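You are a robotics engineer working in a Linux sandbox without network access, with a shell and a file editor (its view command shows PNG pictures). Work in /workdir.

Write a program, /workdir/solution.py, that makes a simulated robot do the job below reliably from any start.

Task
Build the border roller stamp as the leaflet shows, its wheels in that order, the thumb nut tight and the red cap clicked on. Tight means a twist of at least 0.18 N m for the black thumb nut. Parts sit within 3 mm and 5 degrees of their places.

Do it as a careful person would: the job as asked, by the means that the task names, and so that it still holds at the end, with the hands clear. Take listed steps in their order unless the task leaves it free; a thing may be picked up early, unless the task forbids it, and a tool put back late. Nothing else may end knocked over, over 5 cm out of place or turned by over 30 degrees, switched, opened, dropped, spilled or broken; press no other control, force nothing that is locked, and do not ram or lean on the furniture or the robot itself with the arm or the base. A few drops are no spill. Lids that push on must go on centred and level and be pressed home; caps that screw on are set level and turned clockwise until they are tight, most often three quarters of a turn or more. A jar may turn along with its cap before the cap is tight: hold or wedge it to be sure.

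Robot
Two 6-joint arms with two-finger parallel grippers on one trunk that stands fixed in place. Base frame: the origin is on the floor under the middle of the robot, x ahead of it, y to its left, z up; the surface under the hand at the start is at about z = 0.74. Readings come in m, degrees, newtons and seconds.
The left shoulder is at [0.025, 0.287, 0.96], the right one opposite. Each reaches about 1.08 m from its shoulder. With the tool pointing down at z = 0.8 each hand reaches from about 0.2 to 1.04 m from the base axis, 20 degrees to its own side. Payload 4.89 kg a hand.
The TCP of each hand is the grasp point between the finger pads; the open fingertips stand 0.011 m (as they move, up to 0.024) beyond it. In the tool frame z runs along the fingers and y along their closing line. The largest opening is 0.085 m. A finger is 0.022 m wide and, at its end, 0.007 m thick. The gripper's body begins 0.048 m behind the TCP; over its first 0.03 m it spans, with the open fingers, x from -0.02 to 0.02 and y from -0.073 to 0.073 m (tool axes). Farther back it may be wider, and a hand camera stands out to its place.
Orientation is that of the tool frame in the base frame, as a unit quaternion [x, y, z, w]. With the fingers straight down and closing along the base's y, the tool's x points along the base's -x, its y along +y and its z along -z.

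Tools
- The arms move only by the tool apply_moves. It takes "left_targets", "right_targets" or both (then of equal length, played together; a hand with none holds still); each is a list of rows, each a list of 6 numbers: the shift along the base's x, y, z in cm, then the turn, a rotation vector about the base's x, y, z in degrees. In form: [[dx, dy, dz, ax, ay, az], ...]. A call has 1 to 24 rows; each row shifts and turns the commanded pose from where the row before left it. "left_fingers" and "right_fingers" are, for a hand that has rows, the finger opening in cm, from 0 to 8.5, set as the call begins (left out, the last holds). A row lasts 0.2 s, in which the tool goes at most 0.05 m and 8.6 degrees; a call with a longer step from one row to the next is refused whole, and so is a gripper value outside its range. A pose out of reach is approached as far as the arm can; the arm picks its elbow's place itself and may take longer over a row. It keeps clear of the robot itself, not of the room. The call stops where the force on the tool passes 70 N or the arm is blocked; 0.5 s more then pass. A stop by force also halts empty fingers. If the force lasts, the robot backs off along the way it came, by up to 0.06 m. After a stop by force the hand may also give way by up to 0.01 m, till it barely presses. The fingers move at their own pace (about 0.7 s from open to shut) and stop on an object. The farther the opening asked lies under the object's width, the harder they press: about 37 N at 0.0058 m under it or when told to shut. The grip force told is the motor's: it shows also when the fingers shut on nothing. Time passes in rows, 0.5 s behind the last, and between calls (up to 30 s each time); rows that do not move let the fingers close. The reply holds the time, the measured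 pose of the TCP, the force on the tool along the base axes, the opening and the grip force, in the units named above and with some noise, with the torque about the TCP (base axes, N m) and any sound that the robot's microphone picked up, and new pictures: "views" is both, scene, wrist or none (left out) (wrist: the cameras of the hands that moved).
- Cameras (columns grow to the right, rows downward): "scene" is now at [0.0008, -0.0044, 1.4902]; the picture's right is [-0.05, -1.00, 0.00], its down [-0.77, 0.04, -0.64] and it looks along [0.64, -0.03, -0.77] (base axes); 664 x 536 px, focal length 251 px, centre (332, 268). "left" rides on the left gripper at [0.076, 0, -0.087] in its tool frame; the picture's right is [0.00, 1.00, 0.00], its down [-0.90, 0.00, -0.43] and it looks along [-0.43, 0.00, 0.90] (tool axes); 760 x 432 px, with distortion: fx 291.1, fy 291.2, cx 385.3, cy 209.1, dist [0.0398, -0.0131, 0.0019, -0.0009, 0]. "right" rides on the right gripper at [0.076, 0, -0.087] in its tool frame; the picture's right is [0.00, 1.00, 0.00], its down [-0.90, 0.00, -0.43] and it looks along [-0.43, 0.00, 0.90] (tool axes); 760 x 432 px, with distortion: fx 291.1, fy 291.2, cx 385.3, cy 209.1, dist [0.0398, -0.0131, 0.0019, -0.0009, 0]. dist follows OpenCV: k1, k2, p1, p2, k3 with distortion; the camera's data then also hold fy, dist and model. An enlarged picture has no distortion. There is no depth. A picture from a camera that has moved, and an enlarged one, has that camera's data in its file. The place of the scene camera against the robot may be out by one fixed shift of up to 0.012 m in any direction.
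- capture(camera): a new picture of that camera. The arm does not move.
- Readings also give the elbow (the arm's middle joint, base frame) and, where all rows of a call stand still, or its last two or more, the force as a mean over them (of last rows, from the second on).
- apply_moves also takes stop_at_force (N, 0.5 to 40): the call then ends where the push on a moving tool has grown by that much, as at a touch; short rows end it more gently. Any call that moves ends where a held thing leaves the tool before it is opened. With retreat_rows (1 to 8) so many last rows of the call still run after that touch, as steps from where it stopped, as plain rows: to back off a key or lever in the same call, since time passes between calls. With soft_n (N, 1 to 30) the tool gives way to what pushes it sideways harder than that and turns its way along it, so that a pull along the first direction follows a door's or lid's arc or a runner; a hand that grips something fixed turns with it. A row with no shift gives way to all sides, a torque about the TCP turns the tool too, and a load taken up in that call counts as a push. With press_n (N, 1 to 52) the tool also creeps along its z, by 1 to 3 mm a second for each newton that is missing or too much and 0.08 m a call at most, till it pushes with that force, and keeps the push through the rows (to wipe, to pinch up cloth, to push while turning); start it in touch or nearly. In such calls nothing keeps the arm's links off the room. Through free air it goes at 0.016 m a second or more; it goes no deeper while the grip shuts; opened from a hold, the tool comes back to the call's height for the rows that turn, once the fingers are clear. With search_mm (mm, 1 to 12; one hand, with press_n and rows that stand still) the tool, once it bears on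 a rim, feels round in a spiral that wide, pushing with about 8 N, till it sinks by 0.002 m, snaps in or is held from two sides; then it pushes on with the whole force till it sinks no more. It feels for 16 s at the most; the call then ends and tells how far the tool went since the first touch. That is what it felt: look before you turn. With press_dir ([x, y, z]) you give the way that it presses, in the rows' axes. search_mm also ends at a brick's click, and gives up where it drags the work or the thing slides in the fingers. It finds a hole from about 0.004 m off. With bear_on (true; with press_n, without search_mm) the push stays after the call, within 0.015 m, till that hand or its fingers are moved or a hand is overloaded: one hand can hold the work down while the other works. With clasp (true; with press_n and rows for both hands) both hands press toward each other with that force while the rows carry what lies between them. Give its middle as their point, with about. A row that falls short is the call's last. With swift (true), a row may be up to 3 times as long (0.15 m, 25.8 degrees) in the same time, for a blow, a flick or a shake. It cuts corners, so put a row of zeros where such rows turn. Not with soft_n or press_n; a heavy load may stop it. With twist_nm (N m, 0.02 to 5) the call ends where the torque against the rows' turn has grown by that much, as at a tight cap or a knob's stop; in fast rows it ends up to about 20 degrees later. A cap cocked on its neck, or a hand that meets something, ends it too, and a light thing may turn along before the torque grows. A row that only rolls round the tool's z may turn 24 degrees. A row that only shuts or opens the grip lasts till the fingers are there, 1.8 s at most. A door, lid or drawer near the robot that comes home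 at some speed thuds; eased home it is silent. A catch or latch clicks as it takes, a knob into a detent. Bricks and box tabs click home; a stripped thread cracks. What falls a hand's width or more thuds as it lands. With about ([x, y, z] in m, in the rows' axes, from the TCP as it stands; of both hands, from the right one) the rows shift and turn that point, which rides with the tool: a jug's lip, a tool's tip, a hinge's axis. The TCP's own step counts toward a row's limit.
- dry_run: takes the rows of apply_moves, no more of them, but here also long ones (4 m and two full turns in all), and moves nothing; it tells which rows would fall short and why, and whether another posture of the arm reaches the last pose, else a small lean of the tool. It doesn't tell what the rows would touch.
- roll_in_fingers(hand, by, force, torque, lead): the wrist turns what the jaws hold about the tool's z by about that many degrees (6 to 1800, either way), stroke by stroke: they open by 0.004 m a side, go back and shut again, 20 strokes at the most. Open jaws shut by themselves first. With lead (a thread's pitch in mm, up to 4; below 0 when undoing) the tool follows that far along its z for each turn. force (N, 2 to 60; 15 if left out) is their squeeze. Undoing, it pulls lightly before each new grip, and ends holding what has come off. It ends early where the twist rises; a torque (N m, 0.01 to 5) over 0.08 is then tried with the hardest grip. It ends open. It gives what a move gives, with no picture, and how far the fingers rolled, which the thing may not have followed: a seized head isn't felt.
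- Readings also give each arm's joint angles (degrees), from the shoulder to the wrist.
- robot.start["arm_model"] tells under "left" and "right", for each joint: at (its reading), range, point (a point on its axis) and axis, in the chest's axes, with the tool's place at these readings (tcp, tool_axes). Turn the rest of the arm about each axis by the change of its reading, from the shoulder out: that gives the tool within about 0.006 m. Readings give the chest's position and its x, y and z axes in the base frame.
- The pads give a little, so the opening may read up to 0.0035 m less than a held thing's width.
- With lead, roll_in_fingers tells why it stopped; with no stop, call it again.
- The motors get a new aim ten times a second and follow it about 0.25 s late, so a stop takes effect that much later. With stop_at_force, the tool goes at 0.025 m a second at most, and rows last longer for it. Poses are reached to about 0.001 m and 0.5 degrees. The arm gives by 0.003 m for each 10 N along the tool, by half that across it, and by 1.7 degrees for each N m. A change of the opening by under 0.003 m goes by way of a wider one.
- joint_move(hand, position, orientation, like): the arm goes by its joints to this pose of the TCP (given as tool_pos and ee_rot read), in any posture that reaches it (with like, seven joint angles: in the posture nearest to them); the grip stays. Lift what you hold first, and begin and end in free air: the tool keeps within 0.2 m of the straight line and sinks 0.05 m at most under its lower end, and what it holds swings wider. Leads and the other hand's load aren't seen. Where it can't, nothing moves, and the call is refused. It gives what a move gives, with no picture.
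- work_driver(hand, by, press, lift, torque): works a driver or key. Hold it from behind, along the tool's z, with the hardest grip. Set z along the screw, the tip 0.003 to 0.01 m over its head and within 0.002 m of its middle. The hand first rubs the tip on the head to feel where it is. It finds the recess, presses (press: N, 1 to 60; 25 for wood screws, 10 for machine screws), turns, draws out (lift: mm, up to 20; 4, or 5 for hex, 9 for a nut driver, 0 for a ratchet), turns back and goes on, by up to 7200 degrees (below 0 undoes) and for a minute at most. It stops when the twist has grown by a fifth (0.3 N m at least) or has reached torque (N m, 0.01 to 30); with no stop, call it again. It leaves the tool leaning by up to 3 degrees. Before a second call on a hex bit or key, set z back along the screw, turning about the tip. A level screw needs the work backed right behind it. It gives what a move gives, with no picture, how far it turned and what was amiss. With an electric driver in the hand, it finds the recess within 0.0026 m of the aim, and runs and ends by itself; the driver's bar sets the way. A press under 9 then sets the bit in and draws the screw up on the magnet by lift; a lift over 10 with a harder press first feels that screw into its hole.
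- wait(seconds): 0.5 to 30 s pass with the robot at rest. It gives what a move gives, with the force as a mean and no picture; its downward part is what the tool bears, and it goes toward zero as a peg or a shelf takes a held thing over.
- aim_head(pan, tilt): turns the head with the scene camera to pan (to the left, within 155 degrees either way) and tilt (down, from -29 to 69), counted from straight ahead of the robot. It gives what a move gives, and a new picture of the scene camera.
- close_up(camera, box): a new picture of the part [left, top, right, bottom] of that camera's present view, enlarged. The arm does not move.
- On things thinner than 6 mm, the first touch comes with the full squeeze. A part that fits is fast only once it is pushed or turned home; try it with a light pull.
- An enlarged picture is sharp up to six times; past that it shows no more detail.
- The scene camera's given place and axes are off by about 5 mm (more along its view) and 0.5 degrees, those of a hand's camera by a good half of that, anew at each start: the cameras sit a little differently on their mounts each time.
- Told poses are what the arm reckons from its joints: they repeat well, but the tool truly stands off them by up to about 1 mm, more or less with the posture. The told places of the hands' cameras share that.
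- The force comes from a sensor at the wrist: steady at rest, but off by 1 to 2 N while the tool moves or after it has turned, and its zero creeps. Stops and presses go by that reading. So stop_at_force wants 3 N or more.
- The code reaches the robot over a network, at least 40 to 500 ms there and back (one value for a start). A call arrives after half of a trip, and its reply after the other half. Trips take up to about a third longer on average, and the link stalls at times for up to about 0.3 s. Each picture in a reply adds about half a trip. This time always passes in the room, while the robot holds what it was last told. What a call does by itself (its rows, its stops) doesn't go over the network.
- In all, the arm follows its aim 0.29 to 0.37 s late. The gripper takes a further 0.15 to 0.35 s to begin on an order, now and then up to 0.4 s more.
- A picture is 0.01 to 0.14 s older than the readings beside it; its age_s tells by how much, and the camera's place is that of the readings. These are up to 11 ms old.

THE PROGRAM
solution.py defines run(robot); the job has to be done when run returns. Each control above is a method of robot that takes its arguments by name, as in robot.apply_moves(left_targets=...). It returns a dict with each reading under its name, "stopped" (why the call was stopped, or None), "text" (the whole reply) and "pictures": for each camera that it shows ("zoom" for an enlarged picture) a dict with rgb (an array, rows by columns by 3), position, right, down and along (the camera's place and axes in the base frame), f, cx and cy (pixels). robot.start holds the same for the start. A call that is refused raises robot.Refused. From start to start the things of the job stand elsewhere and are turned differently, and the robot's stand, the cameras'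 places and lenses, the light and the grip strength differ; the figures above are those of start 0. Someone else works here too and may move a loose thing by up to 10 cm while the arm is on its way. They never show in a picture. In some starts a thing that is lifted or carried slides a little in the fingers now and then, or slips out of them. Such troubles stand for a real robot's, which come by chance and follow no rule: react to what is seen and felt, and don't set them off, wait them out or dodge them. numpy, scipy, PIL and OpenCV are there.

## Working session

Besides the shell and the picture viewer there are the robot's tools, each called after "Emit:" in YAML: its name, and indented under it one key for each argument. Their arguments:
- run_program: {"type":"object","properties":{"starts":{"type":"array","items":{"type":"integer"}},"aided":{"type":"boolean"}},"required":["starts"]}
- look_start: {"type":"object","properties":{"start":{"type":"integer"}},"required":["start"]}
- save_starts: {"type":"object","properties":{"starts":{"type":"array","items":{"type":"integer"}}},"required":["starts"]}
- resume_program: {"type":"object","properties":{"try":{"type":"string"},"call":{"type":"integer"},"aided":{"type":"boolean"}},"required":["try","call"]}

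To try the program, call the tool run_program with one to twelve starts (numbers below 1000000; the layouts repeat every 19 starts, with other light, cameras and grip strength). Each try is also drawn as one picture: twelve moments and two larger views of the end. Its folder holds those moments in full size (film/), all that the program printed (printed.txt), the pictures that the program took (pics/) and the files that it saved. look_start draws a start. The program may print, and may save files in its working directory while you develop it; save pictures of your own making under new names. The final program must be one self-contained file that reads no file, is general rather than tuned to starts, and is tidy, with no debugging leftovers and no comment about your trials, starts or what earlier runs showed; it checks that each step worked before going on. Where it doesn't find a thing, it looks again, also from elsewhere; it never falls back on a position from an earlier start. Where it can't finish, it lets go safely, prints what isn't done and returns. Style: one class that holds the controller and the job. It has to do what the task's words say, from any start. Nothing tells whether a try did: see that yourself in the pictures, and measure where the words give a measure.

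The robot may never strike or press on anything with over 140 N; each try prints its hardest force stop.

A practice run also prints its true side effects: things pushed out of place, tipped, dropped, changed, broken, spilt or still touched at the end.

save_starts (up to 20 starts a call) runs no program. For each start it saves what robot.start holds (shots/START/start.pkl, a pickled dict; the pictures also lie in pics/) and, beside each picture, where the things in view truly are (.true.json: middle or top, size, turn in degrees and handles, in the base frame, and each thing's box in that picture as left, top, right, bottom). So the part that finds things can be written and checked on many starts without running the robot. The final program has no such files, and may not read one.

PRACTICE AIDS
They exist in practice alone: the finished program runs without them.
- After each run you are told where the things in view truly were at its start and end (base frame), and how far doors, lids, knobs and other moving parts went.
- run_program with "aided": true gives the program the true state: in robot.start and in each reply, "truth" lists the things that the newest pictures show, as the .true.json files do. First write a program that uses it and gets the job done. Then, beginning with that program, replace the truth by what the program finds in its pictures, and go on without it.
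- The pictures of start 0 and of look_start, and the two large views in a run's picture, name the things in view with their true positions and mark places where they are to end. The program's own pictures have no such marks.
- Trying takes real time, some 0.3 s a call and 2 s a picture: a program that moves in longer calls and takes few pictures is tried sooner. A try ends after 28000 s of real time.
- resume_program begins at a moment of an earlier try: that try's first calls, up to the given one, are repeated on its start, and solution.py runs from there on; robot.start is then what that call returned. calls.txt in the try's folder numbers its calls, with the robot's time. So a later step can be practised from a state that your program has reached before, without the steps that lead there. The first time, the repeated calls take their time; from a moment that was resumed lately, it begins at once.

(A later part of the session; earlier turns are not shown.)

```bash
cd /workdir && sed -n 1,480p src/f_job.py
```

```text
# ---------------------------------------------------------------------------------- the job

class StampBuilder:
    """Moves the arms, keeps track of the things on the table and builds the stamp.

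    One hand works at a time while the other is parked, except that both are needed for the nut.
    A step that goes wrong raises RuntimeError, and is then tried again from a fresh look.
    """

    def __init__(self, robot):
        self.robot = robot
        self.troubles = (RuntimeError, ValueError, cv2.error, robot.Refused)
        self.readings = dict(robot.start)
        self.arms = {hand: arm_of(robot.start, hand) for hand in HANDS}
        self.lenses = {camera: view_of(picture) for camera, picture in robot.start["pictures"].items()}
        self.mounts = {hand: inverse(self.tool(hand)) @ self.lenses[hand].told for hand in HANDS}
        self.corrections = {camera: np.eye(4) for camera in self.lenses}
        self.hand = "right"
        self.board = self.leaflet = None
        self.frame = self.new_thing("frame", "wood")
        self.loose, self.mounted = [], []
        self.held = self.grip = None
        self.snapped = self.tight = False
        self.failures = 0
        self.unreached = {hand: [] for hand in HANDS}

    @staticmethod
    def new_thing(kind, colour, level=0):
        name = f"{colour} {kind}" if colour in HUES else kind
        return SimpleNamespace(name=name, kind=kind, colour=colour, shape=shape_of(kind), pose=None,
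                               width=GRIPS[kind][0], seat=SEATS.get(kind, 0) + level * WHEEL_PITCH * UP,
                               is_tall=kind in ("frame", "roller"), ruled_out=[], on_frame=False)

    # ------------------------------------------------------------------ what is where

    def tool(self, hand):
        return pose_of(self.readings[f"{hand}_tool_pos"],
                       Rotation.from_quat(self.readings[f"{hand}_ee_rot"]).as_matrix())

    def gap(self, hand):
        return self.readings[f"{hand}_finger_gap"]

    def lying(self, but=None):
        """The things on the table whose places are known."""
        return [thing for thing in [self.frame] + self.loose if thing is not but and thing.pose is not None]

    def forget(self, but=None):
        for thing in self.lying(but):
            thing.pose = None

    def covers(self, but=None):
        """The posed solids of all that may hide a thing from a camera."""
        return [(self.leaflet, SOLIDS["leaflet"])] + posed(self.lying(but))

    def fixtures(self):
        return ([(self.board, SOLIDS[kind]) for kind in ("table", "walls", "board")]
                + [(self.leaflet, SOLIDS["round the leaflet"])])

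    def obstacles(self, but=None):
        return [] if self.leaflet is None else self.fixtures() + posed(self.lying(but))

    def off_board(self, points):
        """How far outside the board's outline some points are."""
        return outline_distance(SOLIDS["board"][0], carry(inverse(self.board), points)[..., :2])

    def ledges(self, thing):
        """The solids of the frame on which another thing may come to lie: its handle and its top."""
        if thing is self.frame or self.frame.pose is None:
            return []
        handle, _, *broad = (solid for solid in self.frame.shape.solids if solid[2] > 0.02)
        return [(self.frame.pose, solid) for solid in [handle] + broad[-1:]]

    def spot_under(self, point):
        return np.r_[point[:2], TABLE_Z if self.off_board(np.r_[point[:2], 0]) > 0 else BOARD_Z]

    def swept_points(self, hand, tool, *gaps):
        """Points of a gripper and of what it holds."""
        points = gripper_points(tool, *gaps)
        if self.held and hand == self.hand:
            return np.vstack([points, carry(tool @ inverse(self.grip), self.held.shape.points)])
        return points

    def free_posture(self, hand, tool):
        """The arm's posture for a pose, if it is in reach and keeps the arm off the room."""
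        shunned = any(np.linalg.norm((tool - pose)[:3, 3]) < 0.1 and spin_between(tool, pose) < 12
                      for pose in self.unreached[hand])
        found = reaching(self.arms[hand], tool, 152) if tilt_of(tool) > 124 and not shunned else None
        if found is None or found.links[:, 2].min() < TABLE_Z + 0.1:
            return None
        if self.board is not None and clearance(found.links, [(self.board, SOLIDS["walls"])]) < 0.06:
            return None
        return found

    def can_lower_to(self, hand, tool):
        lift = min(0.13, BOARD_Z + 0.21 - tool[2, 3])
        return all(self.free_posture(hand, shifted(tool, z * UP)) for z in (0, lift))

    def crowding(self, hand, tool, points, obstacles):
        """A penalty for how near the points come to obstacles; infinite if the pose can't be taken."""
        room = clearance(points, obstacles)
        if room < 2 * MM or clearance(points + 0.13 * UP, obstacles) < 0.014:
            return np.inf
        return 2 * max(0.0, 7 - room / MM) if self.can_lower_to(hand, tool) else np.inf

    # ------------------------------------------------------------------ moving

    def command(self, hand, rows, gap=None, **options):
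        """Plays rows with one hand; gives the reason if they were cut short."""
        rows = np.round(rows, 3).tolist()
        if gap is not None:
            options[f"{hand}_fingers"] = round(float(np.clip(100 * gap, 0, 8.5)), 2)
        for first in range(0, len(rows), 24):
            reply = self.robot.apply_moves(**{f"{hand}_targets": rows[first:first + 24]}, **options)
            self.readings.update(reply)
            for sound in re.findall("snap|click|pop", str(reply.get("heard"))):
                self.snapped = sound != "pop"
            if self.held and ("left the tool" in str(reply["stopped"]) or not self.grips(self.held)):
                lost = self.held
                self.let_go(self.hand, lost.width)
                raise RuntimeError(f"the {lost.name} slipped out of the fingers")
            if reply["stopped"]:
                return reply["stopped"]
        return None

    def grips(self, thing, hand=None):
        hand = hand or self.hand
        return abs(self.gap(hand) - thing.width) < 4.5 * MM and self.readings[f"{hand}_grip_force"] > 5

    def move(self, hand, path, gap=None, tolerance=2.5 * MM, stride=0.049):
        """Goes through poses in free air, and corrects what the arm falls short of the last."""
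        for _ in range(3):
            stopped = self.command(hand, rows_along([self.tool(hand), *path], stride) + STILL, gap)
            if stopped and (len(path) > 1 or "left the tool" not in stopped):
                raise RuntimeError(f"the {hand} arm was {stopped}")
            path, tool = path[-1:], self.tool(hand)
            miss = np.hypot(np.linalg.norm((tool - path[0])[:3, 3]), 0.6 * MM * spin_between(tool, path[0]))
            if miss < tolerance:
                return
        if miss > 3 * MM:
            self.unreached[hand] += path
            raise RuntimeError(f"the {hand} arm does not get to its place")

    def leg(self, hand, start, goal, gaps, other_tool):
        """Poses that lead up, across and down to a goal, clear of all things and the other arm."""
        arm = self.arms[hand]
        ends = [reaching(arm, start), self.free_posture(hand, goal)]
        other = reaching(self.arms[OTHER[hand]], other_tool)
        if not all(ends):
            return None
        angles = np.linspace(ends[0].angles, ends[1].angles, 9)
        turning = sum(spin_between(posture(arm, a).tool, posture(arm, b).tool)
                      for a, b in zip(angles, angles[1:]))
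        count = int(max(np.linalg.norm((goal - start)[:2, 3]) / 0.046, turning / 7.8)) + 2
        across = [pose_of(place, posture(arm, a).tool[:3, :3]) for place, a in zip(
            np.linspace(start[:3, 3], goal[:3, 3], count), np.linspace(angles[0], angles[-1], count))]
        clouds = [self.swept_points(hand, pose, *gaps) - 0.011 * UP for pose in across]
        obstacles = self.obstacles() + [(other_tool, SOLIDS["round a hand"])]
        for floor in BOARD_Z + np.arange(0.028 if self.held is self.frame else 0.108, 0.3, 0.02):
            lifts = [max(0.0, floor - cloud[:, 2].min()) * UP for cloud in clouds]
            if all(clearance(cloud + lift, obstacles) > 0.012 for cloud, lift in zip(clouds, lifts)):
                path = list(map(shifted, across, lifts))
                postures = [self.free_posture(hand, pose) for pose in path[::-3]]
                if all(found and (not other or cdist(found.links, other.links).min() > 0.16)
                       for found in postures):
                    rising = path[:1] if lifts[0].any() else []
                    return rising + path + ([path[-1], goal] if lifts[-1].any() else [])
        return None

    def route(self, hand, start, goal, gaps, other_tool):
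        """Poses that lead to a goal: directly, or else by way of places where the arm has more room."""
        def roomy(pose):
            lift = BOARD_Z + 0.13 - self.swept_points(hand, pose, *gaps)[:, 2].min()
            return shifted(pose, (np.clip(pose[0, 3], 0.52, 0.7) - pose[0, 3], 0, max(lift, 0.0)))

        for stops in ([], [roomy(start), roomy(goal)], [roomy(start), self.parked(hand), roomy(goal)]):
            legs = [self.leg(hand, a, b, gaps, other_tool) for a, b in zip([start] + stops, stops + [goal])]
            if all(legs):
                return sum(legs, [])
        return None

    def gets_to(self, hand, goal, gap):
        """Whether a hand has a way to a goal when both hands are parked."""
        return bool(self.route(hand, self.parked(hand), goal, [gap], self.parked(OTHER[hand])))

    def way_to(self, hand, goal, gap=None):
        gaps = [self.gap(hand)] + ([] if gap is None else [gap])
        return self.route(hand, self.tool(hand), goal, gaps, self.tool(OTHER[hand]))

    def travel(self, hand, goal, gap=None, tolerance=2.5 * MM):
        path = self.way_to(hand, goal, gap)
        if path is None:
            raise RuntimeError(f"the {hand} arm has no clear way")
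        self.move(hand, path, gap, tolerance, stride=0.025 if self.held is self.frame else 0.049)

    def lower(self, hand, z, stride=5 * MM, force=6):
        """Goes straight down to a height unless it touches something; gives how far it is short of it."""
        tool = self.tool(hand)
        rows = rows_along([tool, shifted(tool, (z - tool[2, 3]) * UP)], stride)
        self.command(hand, rows, stop_at_force=force)
        return self.tool(hand)[2, 3] - z

    def rise(self, hand):
        """Goes straight up till the gripper and what it holds are above everything on the table."""
        tool = self.tool(hand)
        lift = BOARD_Z + 0.12 - self.swept_points(hand, tool, self.gap(hand))[:, 2].min()
        if lift > 3 * MM:
            self.move(hand, [shifted(tool, lift * UP)], stride=0.02)

    def let_go(self, hand, gap):
        if hand == self.hand:
            self.held = None
        self.command(hand, STILL * 2, gap)

    @staticmethod
    def parked(hand):
        return pose_of((0.33, 0.33 * SIDE[hand], 1.1), FINGERS_DOWN)

    def park(self, hand):
        if np.linalg.norm((self.tool(hand) - self.parked(hand))[:3, 3]) > 0.01:
            self.travel(hand, self.parked(hand), tolerance=0.01)

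    def change_to(self, hand):
        self.park(OTHER[hand])
        self.hand = hand

    # ------------------------------------------------------------------ looking

    def picture(self, camera, points=None, margin=0.0):
        """A new view from a camera, enlarged round some points if any are given."""
        if points is None:
            return view_of(self.robot.capture(camera=camera)["pictures"][camera], self.corrections[camera])
        lens = self.lenses[camera]
        if camera in HANDS:
            lens.pose = self.tool(camera) @ self.mounts[camera] @ self.corrections[camera]
        size, pixels = np.array(lens.rgb.shape[1::-1]), project(lens, points)
        span = np.ptp(pixels, axis=0) + 2 * margin / pixel_size(lens, points.mean(0))
        half = size / 2 * np.clip((span / size).max(), 1 / 6, 0.95)
        middle = np.clip((pixels.min(0) + pixels.max(0)) / 2, half, size - half)
        box = np.r_[middle - half, middle + half].astype(int)
        reply = self.robot.close_up(camera=camera, box=box.tolist())
        return view_of(reply["pictures"]["zoom"], self.corrections[camera])

    def aimed_at(self, thing, view, camera):
        """A copy of a view in which the fingers and all other known things count as covers."""
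        eye = view.pose[:3, 3]
        covers = [(shifted(pose, 0.012 * (eye - pose[:3, 3])), solids) for pose, solids in self.covers(thing)]
        if camera in HANDS:
            tool = view.told @ inverse(self.mounts[camera])
            covers.append((tool, gripper(round(self.gap(camera) / MM)).solids))
            if self.held:
                covers.append((tool @ inverse(self.grip), self.held.shape.solids))
        return SimpleNamespace(**{**vars(view), "covers": covers})

    def look_at(self, thing, margin=0.012):
        points = carry(thing.pose, thing.shape.points)
        return self.aimed_at(thing, self.picture(self.hand, points, margin), self.hand)

    def note_pose(self, thing, pose, doubt=4.5 * MM):
        """Keeps a measured pose, set flat on the surface below it if it is nearly so."""
        if tilt_of(pose) < np.clip(np.degrees(2.5 * MM / max(thing.shape.size)), 1.2, 7):
            pose = levelled(pose, thing.shape.middle)
        points = carry(pose, thing.shape.points)
        levels = tops_near([(self.board, solid) for solid in SOLIDS["board"]] + self.ledges(thing),
                           points, 3 * MM)
        levels += [TABLE_Z] if self.off_board(points).max() > -3 * MM else []
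        drop = min(np.array(levels) - points[:, 2].min(), key=abs)
        thing.pose = shifted(pose, drop * UP) if drop > -doubt else pose

    def search_near(self, thing, views, point, radius):
        """The best pose and support of a thing near a point, on the ground or on the frame."""
        spot = self.spot_under(point)
        levels = [spot[2]] + tops_near(self.ledges(thing), spot[None], radius)
        return best_of(search(thing, views, np.r_[spot[:2], z], radius) for z in levels)

    def refresh(self, thing, views):
        """Measures a thing anew near its known place; tells whether it was found there."""
        pose, support = fit(thing.shape, thing.pose, views, (5, 5, 5, 5, 5, 4), 3 * MM)
        if support < 0.78:
            support *= plausibility(thing, pose, views[0])
        if support < (0.65 if tilt_of(pose) < 10 else 0.9):
            found = self.search_near(thing, views, middle_of(thing), 0.02)
            pose, support = best_of([(pose, support), found]) if support > 0.65 else found
        if support > 0.55:
            self.note_pose(thing, pose)
        return support > 0.55

    def table_area(self):
        low, high = self.board[:2, 3] + np.array([(-0.385, -0.58), (0.37, 0.58)])
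        return np.maximum(low, (0.26, -1.0)), high

    def scan(self, view, camera, low, high):
        """Looks through an area of a view for all things whose places aren't known, large ones first."""
        spots = {}
        for thing in sorted([self.frame] + self.loose, key=lambda thing: -max(thing.shape.size)):
            if thing.pose is not None or thing is self.held or thing.on_frame:
                continue
            aimed = self.aimed_at(thing, view, camera)
            if thing.name not in spots:
                spots[thing.name] = list(itertools.islice(likely_spots(thing, aimed, low, high), 10))
            best = None, 0.55
            tops = [(carry(frame, (*solid[:2], 0))[:2], solid[2]) for frame, solid in self.ledges(thing)[1:]]
            for xy, radius in [(xy, 0.012) for xy in spots[thing.name]] + tops:
                pose, support = self.search_near(thing, [aimed], xy, radius)
                doubts = sum(np.linalg.norm(xy - place[:2]) < radius + 8 * MM for place in thing.ruled_out)
                doubts += support > 0 and thing.colour == "grey" and tilt_of(pose) > 20
                if support - 0.12 * doubts > best[1] and (low < xy).all() and (xy < high).all():
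                    best = pose, support - 0.12 * doubts
                if best[1] > 0.78:
                    spots[thing.name] = [other for other in spots[thing.name] if other is not xy]
                    break
            if best[0] is not None:
                self.note_pose(thing, best[0], doubt=0.015)

    def overview(self):
        """A sharp view from above on the whole table, put together from the head camera's pictures."""
        self.park(self.hand)
        low, high = self.table_area()
        size = (high - low) / (2, 3)
        corners = np.array(list(itertools.product((0, 1), repeat=2)))
        tiles = [self.picture("scene", with_z(low + (tile + corners) * size, BOARD_Z), 0.02)
                 for tile in itertools.product(range(2), range(3))]
        return top_view(tiles, low, high + (0.1, 0.0))

    def survey(self):
        """Looks for the missing things with the head camera."""
        self.scan(self.overview(), "scene", *self.table_area())

    def seek(self, thing):
        """Finds a missing thing with the head camera, or else with the hands' cameras from above."""
        self.survey()
        for y, x in itertools.product((0.12, 0.33, -0.12, -0.33), (0.08, -0.2)):
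            if thing.pose is not None:
                return
            spot = carry(self.board, (x, y, 0))
            hand = "left" if spot[1] > 0 else "right"
            self.change_to(hand)
            path = self.way_to(hand, pose_of(spot + (-0.06, 0, 0.26), FINGERS_DOWN), 0.085)
            if path:
                self.move(hand, path, 0.085)
                low, high = np.clip([spot[:2] - 0.2, spot[:2] + 0.2], *self.table_area())
                self.scan(self.picture(hand), hand, low, high)
        if thing.pose is None:
            raise RuntimeError(f"the {thing.name} is nowhere to be seen")

    def read_leaflet(self):
        """Finds the board and the leaflet, and lists the parts in the leaflet's order."""
        for head in (None, (0, 50), (0, 40)):
            if head:
                self.robot.aim_head(pan=head[0], tilt=head[1])
            self.lenses["scene"] = self.picture("scene")
            board = find_board(self.lenses["scene"])
            if board is None:
                continue
            stand = list(itertools.product((0.17, 0.36), (-0.32, 0.32), (0.0, 0.28)))
            view = self.picture("scene", carry(board, stand))
            leaflet = find_leaflet(view, board)
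            order = None if leaflet is None else read_wheel_order(view, leaflet)
            if order:
                break
        else:
            raise RuntimeError("the leaflet could not be read")
        self.board, self.leaflet = board, leaflet
        for level, colour in enumerate(order):
            self.loose += [self.new_thing("wheel", colour, level), self.new_thing("spacer", "grey", level)]
        self.loose[-1:] = itertools.starmap(self.new_thing, (
            ("roller", "black"), ("bridge", "grey"), ("nut", "black"), ("cap", "red")))

    def calibrate(self, hand):
        """Finds how a hand's camera truly sits, by looking at one wheel from several sides."""
        self.change_to(hand)
        handy = HANDY + (0, 0.12 * SIDE[hand], 0)
        wheels = [thing for thing in self.lying() if thing.kind == "wheel"]
        for wheel in sorted(wheels, key=lambda wheel: np.linalg.norm(middle_of(wheel) - handy)):
            told, sightings, place = [], [], middle_of(wheel)
            for yaw, pitch, *sight in CALIBRATION_VIEWS:
                rotation = turn(UP, yaw * SIDE[hand]) @ turn((0, 1, 0), pitch) @ FINGERS_DOWN
                position = place - rotation @ carry(self.mounts[hand], sight)
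                position[2] = max(position[2], BOARD_Z + 0.14)
                path = self.way_to(hand, pose_of(position, rotation))
                if path is None:
                    continue
                self.move(hand, path)
                radius = 0.018 if told else 0.04
                view = self.picture(hand, place[None], radius + 0.022)
                pose, support = search(wheel, [view], self.spot_under(place), radius)
                if support > 0.68:
                    pose = fit(wheel.shape, pose, [view], (20, 20, 1, 9, 9, 9))[0]
                    told.append(view.told)
                    sightings.append(carry(inverse(view.told) @ pose, wheel.shape.size[2] * UP))
                    place = place if len(told) > 1 else carry(pose, wheel.shape.middle)
            if len(told) >= 5:
                correction, miss = camera_correction(told, sightings)
                if miss < 0.9 * MM:
                    self.corrections[hand] = correction
                    return
        raise RuntimeError(f"the {hand} camera could not be calibrated")

    def align_head(self):
        """Finds how the head camera truly sits, by measuring the board with it and with a hand's."""
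        above = carry(self.board, (-0.1, 0.05 * SIDE[self.hand], 0.28))
        self.travel(self.hand, pose_of(above, FINGERS_DOWN))
        shape, head = shape_of("board"), self.lenses["scene"].told
        board, support = fit(shape, self.board, [self.picture(self.hand)],
                             (0.01, 0.01, 2, 20, 20, 0.01), 25 * MM)
        seen, share = fit(shape, self.board, [self.overview()], (0.6, 0.6, 3, 15, 15, 12), 20 * MM)
        if min(support, share) > 0.5:
            self.corrections["scene"] = inverse(head) @ board @ inverse(seen) @ head
            self.board, self.leaflet = board, board @ inverse(self.board) @ self.leaflet
            self.forget()
            self.survey()

    def side_to_look_from(self):
        """The working hand's orientation, turned on after each failure so as to give another view."""
        return pose_of(rotation=turn(UP, 55 * self.failures) @ self.tool(self.hand)[:3, :3])

    def hover_over(self, thing):
        """Takes the working hand to where its camera has a free view of a thing, from above if it can."""
        hand, points, place = self.hand, carry(thing.pose, thing.shape.points), middle_of(thing)
        height = max(BOARD_Z + 0.145, points[:, 2].max() + 0.08) - place[2]
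        outwards = np.cross(place - self.arms[hand].points[0], UP)
        covers = [(inverse(pose), solids) for pose, solids in self.covers(but=thing)]
        wanted = self.side_to_look_from()

        def cost(tool):
            eye = carry(tool, self.mounts[hand][:3, 3])
            unseen = sum(hidden(carry(local, points), carry(local, eye), solids, 5 * MM).mean()
                         for local, solids in covers)
            return 900 * unseen + 20 * (180 - tilt_of(tool)) + spin_between(wanted, tool)

        rotations = [turn(outwards, lean) @ turn(UP, yaw) @ FINGERS_DOWN
                     for lean in (0, 18, -18, 35) for yaw in range(0, 360, 15)]
        tools = [pose_of(place + axes[:, 2] * height / axes[2, 2], axes) for axes in rotations]
        for tool in sorted(tools, key=cost):
            clear = clearance(gripper_points(tool, 0.085), self.obstacles()) > 0.012
            path = clear and self.free_posture(hand, tool) and self.way_to(hand, tool, thing.width + 0.014)
            if path:
                return self.move(hand, path, thing.width + 0.014)
        raise RuntimeError(f"the {hand} hand does not get over the {thing.name}")

    def locate(self, thing):
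        """Measures a thing and its surroundings from above; gives the view of it."""
        self.hover_over(thing)
        view = self.look_at(thing, 0.02)
        pose, support = self.search_near(thing, [view], middle_of(thing), 0.02)
        if support < 0.6:
            thing.ruled_out.append(middle_of(thing))
            thing.pose = None
            raise RuntimeError(f"the {thing.name} is not where it was seen")
        self.note_pose(thing, pose)
        wide = self.picture(self.hand)
        self.board = fit(shape_of("board"), self.board, [self.aimed_at(None, wide, self.hand)],
                         (0.01, 0.01, 0.3, 2, 2, 0.01), 4 * MM)[0]
        for other in self.lying(but=thing):
            points, aimed = carry(other.pose, other.shape.points), self.aimed_at(other, wide, self.hand)
            near = np.linalg.norm(points - middle_of(thing), axis=1).min() < (0.2 if other.is_tall else 0.07)
            missing = near and covered(aimed, points).mean() < 0.2 and not self.refresh(other, [aimed])
            if missing and other.is_tall:
                other.pose = None
                raise RuntimeError(f"the {other.name} is not where it was seen")
        return view

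    # ------------------------------------------------------------------ picking and setting down

    def plan_grasp(self, hand, thing):
        """The best pose in which a hand can take a thing, its width there and the opening; or None."""
        pose, depth, options = thing.pose, GRIPS[thing.kind][3], []
        if thing.shape.is_round:
            side = unit(np.cross(UP, pose[:3, 2])) if 1 < tilt_of(pose) < 179 else self.board[:3, 1]
            side = unit(side - pose[:3, 2] * (side @ pose[:3, 2]))
            pose = pose_of(pose[:3, 3], np.c_[np.cross(side, pose[:3, 2]), side, pose[:3, 2]])
        yaws = range(0, 360, {"frame": 180, "bridge": 90}.get(thing.kind, 15))
        for yaw, pitch in itertools.product(yaws, range(-135, 136, 15)):
            tool, width = pose @ grip_pose(thing.kind, yaw, pitch), grip_width(thing.kind, yaw)
            lean, roll = 180 - tilt_of(tool), abs(90 - angle_between(tool[:3, 1], UP))
            if lean > 55 or roll > 22 or not self.can_lower_to(hand, tool):
                continue
            cost = (1.2 * abs(pitch) + 40 * (abs(pitch) > 50) + 0.01 * lean ** 2 + 0.3 * roll
                    + 0.02 * spin_between(self.tool(hand), tool) + 400 * width)
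```

```bash
cd /workdir && sed -n 480,953p src/f_job.py
```

```text
                    + 0.02 * spin_between(self.tool(hand), tool) + 400 * width)
            for aside, shy, play in itertools.product((0, -4, 4, -7, 7), (0, 0.3, 0.6, 0.9), (14, 8)):
                options.append((cost + abs(aside) + 6 * shy + 12 * shy ** 2 + (14 - play) / 6,
                                tool @ pose_of((aside * MM, 0, -shy * depth)), width, width + play * MM))
        others, everything = self.obstacles(but=thing), self.obstacles()

        def penalty(tool, width, gap):
            if clearance(gripper_points(tool, width), others) < MM:
                return np.inf
            return self.crowding(hand, tool, gripper_points(tool, gap), everything)

        return cheapest(options, penalty)

    def choose_hand(self, thing):
        """Changes to the hand nearer to a thing, unless it can't take it or has failed twice."""
        place = middle_of(thing)

        def distance(hand):
            away = np.linalg.norm((place - self.arms[hand].points[0])[:2])
            return away + (hand == self.hand) * (1.0 if self.failures in (2, 5) else -0.15)

        def can_take(hand):
            plan = self.plan_grasp(hand, thing)
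            return plan and self.gets_to(hand, plan[0], plan[2])

        hands = sorted(HANDS, key=distance)
        self.change_to(next(filter(can_take, hands), min(HANDS, key=lambda hand: -SIDE[hand] * place[1])))

    def make_room(self, thing):
        """Moves away the nearest of the things that may keep the fingers from a thing."""
        def distance(other):
            apart = cdist(carry(thing.pose, thing.shape.points), carry(other.pose, other.shape.points)).min()
            return apart / (3 if other.is_tall else 1)

        for other in sorted(self.lying(but=thing), key=distance):
            if distance(other) < 0.03 and any(self.plan_grasp(hand, other) for hand in HANDS):
                self.pick(other)
                return self.set_down()

    def pick(self, thing):
        self.choose_hand(thing)
        hand, views = self.hand, [self.locate(thing)]
        for _ in range(3):
            plan = self.plan_grasp(hand, thing)
            if plan is None:
                self.make_room(thing)
                thing.pose = None if self.failures > 1 else thing.pose
                raise RuntimeError(f"the fingers do not get at the {thing.name}")
            (tool, thing.width, gap), before = plan, thing.pose
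            self.travel(hand, shifted(tool, 0.04 * UP), gap)
            views = [self.look_at(thing), views[-1]]
            if not self.refresh(thing, views) or fit(thing.shape, thing.pose, views[:1], (3,) * 6)[1] < 0.45:
                thing.pose = None
                raise RuntimeError(f"the {thing.name} has moved")
            shift = middle_of(thing) - carry(before, thing.shape.middle)
            if np.linalg.norm(shift) < 2 * MM and angle_between(before[:3, 2], thing.pose[:3, 2]) < 5:
                break
        tool = shifted(tool, shift)
        rows = rows_along([self.tool(hand), shifted(tool, 0.03 * UP), tool], 5 * MM)
        if self.command(hand, rows, stop_at_force=6):
            if self.tool(hand)[2, 3] > tool[2, 3] + 4 * MM:
                self.forget(but=self.frame)
                raise RuntimeError(f"something is in the way of the fingers at the {thing.name}")
            self.command(hand, [(0, 0, 0.15 + 100 * (fingertip(thing.width) - fingertip(gap)), 0, 0, 0)])
        self.command(hand, STILL * 2, 0.0)
        if not self.grips(thing):
            self.let_go(hand, gap)
            raise RuntimeError(f"the fingers missed the {thing.name}")
        self.held, in_hand, thing.pose = thing, inverse(self.tool(hand)) @ thing.pose, None
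        self.grip = inverse(between_fingers(thing, in_hand))

    def measure_grip(self):
        """Sees how the held part really sits between the fingers."""
        hand, shape, expected = self.hand, self.held.shape, inverse(self.grip)
        view = self.picture(hand, carry(self.tool(hand) @ expected, shape.points), 0.008)
        view.pose = self.mounts[hand] @ self.corrections[hand]
        view.covers = [(np.eye(4), gripper(round(self.gap(hand) / MM)).solids)]
        pose, support = fit(shape, expected, [view], (0.1, 0.1, 0.3, 3, 1, 0.7))
        pivot = carry(expected, (0, 0, GRIPS[shape.kind][2]))
        for pitch, x, z in itertools.product((0, -12, 12, -30, 30), (0, -5, 5), (0, -4, 4)):
            guess = shifted(turned_about(expected, pivot, turn((0, 1, 0), pitch)), (x * MM, 0, z * MM))
            slid, share = fit(shape, guess, [view], (2, 8, 0.5, 4, 1, 3))
            share -= 0.005 * min(spin_between(expected, slid), 20)
            if share > support + 0.04:
                pose, support = slid, share
        if support < 0.68 - 0.04 * self.failures:
            raise RuntimeError(f"the {self.held.name} does not show between the fingers")
        self.grip = inverse(pose)

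    def is_free_place(self, thing, pose, room):
        """Whether a thing would lie flat there, with that much room all round it."""
        points = carry(pose, thing.shape.points)
        outside = self.off_board(points)
        if outside.min() < 0.015 and outside.max() > -0.005:
            return False
        others = posed(self.lying(but=thing)) + [(self.board, SOLIDS["board"][1:])]
        tall = posed(other for other in self.lying(but=thing) if other.is_tall)
        return all(clearance(with_z(points[:, :2], z + 2 * MM), obstacles) > least
                   for z in (TABLE_Z, BOARD_Z) for obstacles, least in ((others, room), (tall, 2 * room)))

    def release_pose(self, pose):
        """The tool's pose with the held thing in a resting pose, raised if it would hit the ground."""
        tool, ground = pose @ self.grip, carry(pose, self.held.shape.points)[:, 2].min()
        lowest = gripper_points(tool, self.held.width)[:, 2].min()
        return shifted(tool, max(0.0, ground + 1.2 * MM - lowest) * UP)

    def resting_penalty(self, pose):
        """How awkward it is to leave the held thing in a pose and to go on from there."""
        hand, thing, obstacles = self.hand, self.held, self.obstacles()
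        if not self.is_free_place(thing, pose, 0.03 if thing is self.frame else 0.045):
            return np.inf
        tools = [self.release_pose(pose)]
        if thing.shape.is_round:
            axis, place = pose[:3, 2], carry(pose, GRIPS[thing.kind][2] * UP)
            x, z = unit(np.array([UP - axis, -UP - axis])) if tilt_of(pose) > 45 else FINGERS_DOWN[::2]
            tools.append(pose_of(place - 0.035 * z, np.c_[x, np.cross(z, x), z]))
        penalty = sum(self.crowding(hand, tool, gripper_points(tool, thing.width + 0.012), obstacles)
                      for tool in tools)
        return np.inf if penalty < np.inf and thing is self.frame and not self.suits_work(pose) else penalty

    def set_down(self, handy=False):
        """Puts the held thing on a free place, nearby or a handy one: upright, if the grip allows it."""
        hand, thing, now = self.hand, self.held, self.tool(self.hand)
        here = HANDY if handy or self.failures > 2 else carry(now @ inverse(self.grip), thing.shape.middle)
        low, high = self.table_area()
        grid = level_grid(np.maximum(low + (0.1, 0.2), (0.42, -1.0)), high - (0.27, 0.2), 0.025, 0.0)
        spots = [self.spot_under(spot) for spot in grid.reshape(-1, 3)]
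        tilts = [0] + [90, -90] * thing.shape.is_round + [10, -10, 20, -20] * (thing.kind in ("nut", "cap"))
        options = []
        for yaw, tilt in itertools.product(range(0, 360, 15), tilts):
            pose = resting_pose(thing.shape, turn(UP, yaw) @ turn((0, 1, 0), tilt), np.zeros(3))
            tool = pose @ self.grip
            if tilt_of(tool) > 125:
                fall = (self.release_pose(pose) - tool)[2, 3]
                cost = abs(tilt) + 5 * fall / MM + 0.1 * spin_between(now, tool)
                options += [(cost + 100 * np.linalg.norm((spot - here)[:2]), shifted(pose, spot))
                            for spot in spots]
        plan = cheapest(options, self.resting_penalty)
        if plan is None:
            raise RuntimeError(f"there is no place for the {thing.name}")
        tool = self.release_pose(*plan)
        self.travel(hand, shifted(tool, 0.025 * UP))
        if self.lower(hand, tool[2, 3], 2.5 * MM) > 8 * MM:
            self.forget(but=self.frame)
            raise RuntimeError(f"something lies where the {thing.name} was to go")
        self.let_go(hand, thing.width + 0.012)
        thing.pose = plan[0]

    # ------------------------------------------------------------------ the frame's place

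    def plan_hold(self, frame, turner):
        """The pose in which the other hand holds the handle while one turns the nut, or None."""
        holder = OTHER[turner]
        turning = pose_of(carry(frame, SEATS["nut"] + 0.03 * UP), FINGERS_DOWN)
        gap = self.frame.width + 0.014
        lasting = self.fixtures() + posed(thing for thing in self.lying() if thing.kind == "cap")
        for lean, side, x in itertools.product((30, 45, 20), (1, -1), (0.065, 0.045)):
            tool = frame @ pose_of((x, 0, 4 * MM)) @ grip_pose("frame", 90 - 90 * side, side * lean)
            if (self.crowding(holder, tool, gripper_points(tool, gap, self.frame.width), lasting) < np.inf
                    and self.route(holder, self.parked(holder), tool, [gap], turning)):
                return tool
        return None

    def suits_work(self, frame):
        """Whether the frame would stand firmly in that pose, where both hands can work on it."""
        xy, normals = outline(SOLIDS["frame"][1], 5 * MM)
        outside = self.off_board(carry(frame, with_z(xy - 4 * MM * normals, 0.0))) > 0
        if tilt_of(frame) > 0.1 or frame[2, 3] > BOARD_Z + MM or outside.any() != outside.all():
            return False
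        if any(np.linalg.norm((frame - self.parked(hand))[:2, 3]) < 0.25 for hand in HANDS):
            return False

        def can_work(hand, yaw):
            tools = [frame @ pose_of((0.02, 0, 0.09), turn(UP, yaw) @ FINGERS_DOWN) @ pose_of((x, 0, 0))
                     for x in (-0.07, 0.04)]
            return all(self.crowding(hand, tool, gripper_points(tool, 0.065), self.fixtures()) == 0
                       and self.gets_to(hand, shifted(tool, 0.135 * UP), 0.085) for tool in tools)

        return (all(can_work(hand, 0) or can_work(hand, 180) for hand in HANDS)
                and any(self.plan_hold(frame, hand) is not None for hand in HANDS))

    def prepare_frame(self):
        """Measures the frame, and moves it if it is tilted, overhangs or is hard to reach."""
        for moves in range(3):
            self.choose_hand(self.frame)
            self.locate(self.frame)
            if self.suits_work(self.frame.pose):
                return
            self.pick(self.frame)
            self.set_down(handy=moves > 0)
        raise RuntimeError("the frame finds no good place")

    # ------------------------------------------------------------------ fitting the parts

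    def measure_frame(self, covers=()):
        """Measures the frame's axles from close by; gives the view of them."""
        frame = self.frame
        points = carry(frame.pose, frame.shape.points[frame.shape.points[:, 0] < NECK[0]])
        view = self.aimed_at(frame, self.picture(self.hand, points, 0.006), self.hand)
        view.covers += covers
        slack = (0.4, 0.4, 4, 5, 5, 2)
        pose, support = fit(frame.shape, frame.pose, [view], slack, 4 * MM)
        if support < 0.6:
            found, share = self.search_near(frame, [view], middle_of(frame), 0.02)
            if share > support:
                if np.linalg.norm((carry(found, SEATS["cap"]) - carry(pose, SEATS["cap"]))[:2]) > 3 * MM:
                    pose = fit(frame.shape, found, [view], slack)[0]
                support = share
        if support < 0.5 or tilt_of(pose) > 2:
            frame.pose = None
            raise RuntimeError("the frame has moved")
        self.note_pose(frame, levelled(pose, SEATS["bridge"]))
        return view

    def plan_fit(self, part):
        """The held part's pose on the frame at which the fingers can open: as low as the hand gets."""
        hand, obstacles, now = self.hand, self.obstacles(), self.tool(self.hand)
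        lifts = [0, 1, 2, 3] + list(range(4, round(88 - part.seat[2] / MM), 4))
        options = []
        for yaw, lift in itertools.product(range(0, 360, 15 if part.shape.is_round else 180), lifts):
            place = pose_of(part.seat + lift * MM * UP, turn(UP, yaw))
            tool = self.frame.pose @ place @ self.grip
            askew = abs((yaw + 90) % 180 - 90)
            options.append((lift + 0.1 * askew + 0.02 * spin_between(now, tool), place, tool))

        def penalty(_, tool):
            if not self.free_posture(hand, shifted(self.lookout(tool), 0.015 * UP)):
                return np.inf
            return self.crowding(hand, tool, gripper_points(tool, part.width, part.width + 0.01), obstacles)

        straight = tilt_of(self.grip) > (172 if part.kind in ("nut", "cap") else 160)
        plan = cheapest(options, penalty) if straight else None
        if plan is None:
            raise RuntimeError(f"the {part.name} must be gripped anew")
        return plan[0]

    def lookout(self, tool):
        """A pose above and behind a pose at the frame, from which the camera sees the axles."""
        lowest = self.swept_points(self.hand, tool, self.gap(self.hand))[:, 2].min()
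        lift = self.frame.pose[2, 3] + 0.124 - lowest
        return shifted(tool, lift * UP - 0.032 * unit(tool[:3, 0] * (1, 1, 0)))

    def slide_on(self, part):
        """Lines the held part up over its axle and lowers it, feeling for the way where it catches."""
        hand, place = self.hand, self.plan_fit(part)
        self.travel(hand, self.lookout(self.frame.pose @ place @ self.grip))
        expected = self.grip
        self.measure_grip()
        if spin_between(expected, self.grip) > 3 or np.linalg.norm((expected - self.grip)[:3, 3]) > 3 * MM:
            place = self.plan_fit(part)
            self.travel(hand, self.lookout(self.frame.pose @ place @ self.grip))
        self.measure_frame()
        goal = self.frame.pose @ place @ self.grip
        tip, past = ENTRIES[part.kind] - place[2, 3]
        over = shifted(goal, (self.tool(hand)[2, 3] - goal[2, 3]) * UP)
        part.on_frame = True
        self.move(hand, [over, over, shifted(goal, (tip + 4 * MM) * UP)], tolerance=0.7 * MM, stride=0.02)
        for searches in itertools.count():
            if self.lower(hand, goal[2, 3] + past, 1.5 * MM, 4) < 2.2 * MM:
                break
            if searches == 2:
                raise RuntimeError(f"the {part.name} does not go on")
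            self.command(hand, STILL * 3, press_n=6, search_mm=3, press_dir=[0, 0, -1])
        if part.kind != "nut":
            self.lower(hand, goal[2, 3] + MM, force=4)

    def height_over_seat(self, part, expected):
        """How far above its seat a part sits; looks from more sides if that is more than expected."""
        hand, wanted = self.hand, self.side_to_look_from()
        self.rise(hand)
        above = self.frame.pose @ pose_of(part.seat)
        tools = [self.lookout(above @ pose_of(rotation=turn(UP, yaw) @ FINGERS_DOWN))
                 for yaw in range(0, 360, 90)]
        height = None
        for tool in sorted(tools, key=lambda tool: spin_between(wanted, tool))[:3]:
            path = self.way_to(hand, tool)
            if path is None:
                continue
            self.move(hand, path)
            view = self.measure_frame([(self.frame.pose @ pose_of(part.seat), part.shape.solids)])
            view.covers[-1] = (self.frame.pose, self.frame.shape.solids)
            best = 0.5
            for z in np.arange(0, 0.11 - part.seat[2], 4 * MM):
                guess = self.frame.pose @ pose_of(part.seat + z * UP)
                pose, support = fit(part.shape, guess, [view], (2, 2, 1, 0.3, 0.3, 3), 1.5 * MM)
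                support *= min(1.0, colour_share(part, pose, view) / 0.5)
                if support > best:
                    best, height = support + 0.05, z + (pose - guess)[2, 3]
            if height is not None and height < expected:
                break
        if height is None:
            part.on_frame = False
            raise RuntimeError(f"the {part.name} is not on its axle")
        return height

    def press_down(self, part, height, force):
        """Pushes a part along its axle with the fingertips."""
        hand, gap = self.hand, 0.002 if part.kind == "cap" else 0.014
        top = part.seat + (height + part.shape.size[2] + fingertip(gap)) * UP
        tools = [self.frame.pose @ pose_of(top, turn(UP, yaw) @ FINGERS_DOWN) for yaw in (0, 180)]
        tool = min(tools, key=lambda tool: spin_between(self.tool(hand), tool))
        self.travel(hand, shifted(tool, max(0.135 - top[2], 6 * MM) * UP), gap, tolerance=MM)
        self.lower(hand, max(tool[2, 3] - height, self.frame.pose[2, 3] + 0.064), 2 * MM, 8)
        self.press(force)

    def press(self, force):
        """Bears down with a force for a moment, and eases off again."""
        self.command(self.hand, STILL * 8, press_n=force)
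        self.command(self.hand, STILL * 6, press_n=3)

    # ------------------------------------------------------------------ the nut

    def round_nut(self, nut, lift=0.0):
        """The working hand's pose, upright and turned as it is, with the fingertips beside the nut."""
        rotation = self.tool(self.hand)[:3, :3]
        place = nut.seat + (5.5 * MM + fingertip(nut.width) + lift) * UP
        return pose_of(carry(self.frame.pose, place), swing(rotation[:, 2], -UP) @ rotation)

    def take_nut(self, nut, angle, gap):
        """Opens the hand, turns it back far enough for a clockwise stroke, and shuts it on the nut."""
        hand = self.hand
        self.let_go(hand, nut.width + 0.01)
        back = max(0.0, angle + 10 - self.readings[f"{hand} joints allow a turn about the tool's z of"][0])
        count = int(back / 23) + 1
        self.command(hand, [(0, 0, 0, 0, 0, back / count)] * count)
        self.move(hand, [self.round_nut(nut)], tolerance=MM)
        self.command(hand, STILL * 2, gap)
        if abs(self.gap(hand) - nut.width) > 4.5 * MM:
            raise RuntimeError("the nut is not between the fingers")

    def resists(self, nut, angle):
        """Turns the nut slowly with the hardest grip; if it resists as a tight one does, a little more."""
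        self.take_nut(nut, angle + 24, 0.0)
        stopped = self.command(self.hand, screw_rows(angle, 3), twist_nm=min(TIGHT_NM, self.slip_twist()))
        if stopped:
            self.command(self.hand, screw_rows(20, 2) + screw_rows(2, 1))
        return bool(stopped)

    def slip_twist(self):
        return SLIP_NM_PER_N * max(15.0, self.readings[f"{self.hand}_grip_force"])

    def run_nut_down(self, nut, height):
        """Spins the nut down with a light grip, and tries whether it is tight once it may be.

        A weak hand ends with fast strokes: fingers that slip fast twist harder than slow ones.
        """
        for stroke in range(1, 11):
            self.take_nut(nut, 320, nut.width - 4 * MM)
            self.command(self.hand, [(0, 0, -0.12, 0, 0, 0)] + screw_rows(320, 20))
            may_be_down = stroke * THREAD_PITCH > min(height, 6.5 * MM)
            if may_be_down and self.resists(nut, 72) and self.resists(nut, 30):
                break
        else:
            raise RuntimeError("the nut does not get tight")
        for _ in range(sum(3 for margin in (1.1, 1.4) if self.slip_twist() < margin * TIGHT_NM)):
            self.take_nut(nut, 290, 0.0)
            self.command(self.hand, [(0, 0, 0, 0, 0, -angle) for angle in [24] * 11 + [12, 6, 2]])
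        self.tight = True

    def tighten(self, nut):
        """Turns the nut with one hand while the other holds the handle."""
        plans = [(hand, self.plan_hold(self.frame.pose, hand)) for hand in (self.hand, OTHER[self.hand])]
        turner, hold = next((plan for plan in plans if plan[1] is not None), plans[0])
        if hold is None:
            self.prepare_frame()
            raise RuntimeError("the handle could not be held")
        holder, gap, before = OTHER[turner], self.frame.width + 0.014, self.frame.pose
        self.change_to(turner)
        height = self.height_over_seat(nut, 0.009)
        hold = self.frame.pose @ inverse(before) @ hold
        self.move(turner, [self.round_nut(nut, 0.026)], nut.width + 0.012, MM)
        if self.lower(turner, self.round_nut(nut)[2, 3]) > 3 * MM:
            raise RuntimeError("the fingers do not get round the nut")
        try:
            self.travel(holder, shifted(hold, 0.03 * UP), gap, tolerance=1.5 * MM)
            if self.lower(holder, hold[2, 3]) > 8 * MM:
                raise RuntimeError("the fingers do not get round the handle")
            self.command(turner, STILL * 2, 0.0)
            self.command(holder, STILL * 2, 0.0)
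            if not self.grips(self.frame, holder):
                raise RuntimeError("the fingers missed the handle")
            self.run_nut_down(nut, height)
        finally:
            self.let_go(turner, nut.width + 0.012)
            self.let_go(holder, gap)
            self.park(holder)

    # ------------------------------------------------------------------ the steps

    def install(self, part):
        """Puts one part in its place on the frame, and checks that it sits there."""
        if not part.on_frame:
            self.snapped = False
            self.pick(part)
            self.slide_on(part)
            if part.kind == "cap":
                self.press(18)
            self.let_go(self.hand, part.width + 0.01)
        if part.kind == "nut" and not self.tight:
            self.tighten(part)
        height = self.height_over_seat(part, HOME)
        if height > HOME and part.kind == "nut":
            self.tight = False
        elif height > HOME or (part.kind == "cap" and not self.snapped):
            self.press_down(part, height, 28 if part.kind == "cap" else 8)
            height = self.height_over_seat(part, HOME)
        if height > HOME or (part.kind == "cap" and not self.snapped and self.failures < 2):
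            raise RuntimeError(f"the {part.name} is not home")
        self.mounted.append(self.loose.pop(0))
        self.frame.shape = shape_of("frame", self.mounted)

    def recover(self, thing):
        """Gets back to empty hands, with a thing and everything tall known to be in sight."""
        if self.held:
            self.held.on_frame = False
        self.rise(self.hand)
        frame_lost = self.frame.pose is None and self.held is not self.frame
        needed = [other for other in [self.frame] + self.loose
                  if not other.on_frame and (other is thing or other.is_tall)]
        if self.held:
            if any(other.pose is None and other is not self.held for other in needed):
                self.survey()
            self.set_down()
        for other in needed:
            if other.pose is None:
                self.seek(other)
        if thing is not self.frame and (frame_lost or self.failures == 4):
            self.prepare_frame()

    def keep_trying(self, step, thing):
        self.unreached = {hand: [] for hand in HANDS}
        for self.failures in itertools.count():
            try:
                if self.failures or any(other.pose is None for other in [self.frame] + self.loose):
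                    self.recover(thing)
                return step()
            except self.troubles as trouble:
                if self.failures == 9 or self.readings["time_s"] > PATIENCE_S:
                    raise
                print(f"Trying again: {trouble}.")

    def prepare(self):
        for hand in HANDS:
            self.park(hand)
        self.read_leaflet()
        self.survey()
        calibrations = [functools.partial(self.calibrate, hand) for hand in HANDS]
        for step in calibrations + [self.align_head, self.prepare_frame]:
            self.keep_trying(step, self.frame)

    def withdraw(self):
        """Sets down what is still held, and takes both hands away from the table."""
        steps = [lambda: self.rise(self.hand), lambda: self.held and self.set_down()]
        for step in steps + [functools.partial(self.park, hand) for hand in (OTHER[self.hand], self.hand)]:
            try:
                step()
            except self.troubles as trouble:
                print(f"While withdrawing: {trouble}.")

    def run(self):
        try:
            self.prepare()
            for part in list(self.loose):
                self.keep_trying(functools.partial(self.install, part), part)
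            print("The stamp is built and the thumb nut is tight.",
                  "The cap clicked on." if self.snapped else "The cap is pressed on, but no click was heard.")
        except self.troubles as trouble:
            missing = ", ".join(part.name for part in self.loose) or "everything"
            print(f"Stopped, as {trouble}. Not fitted: {missing}.")
        self.withdraw()


def run(robot):
    StampBuilder(robot).run()
```

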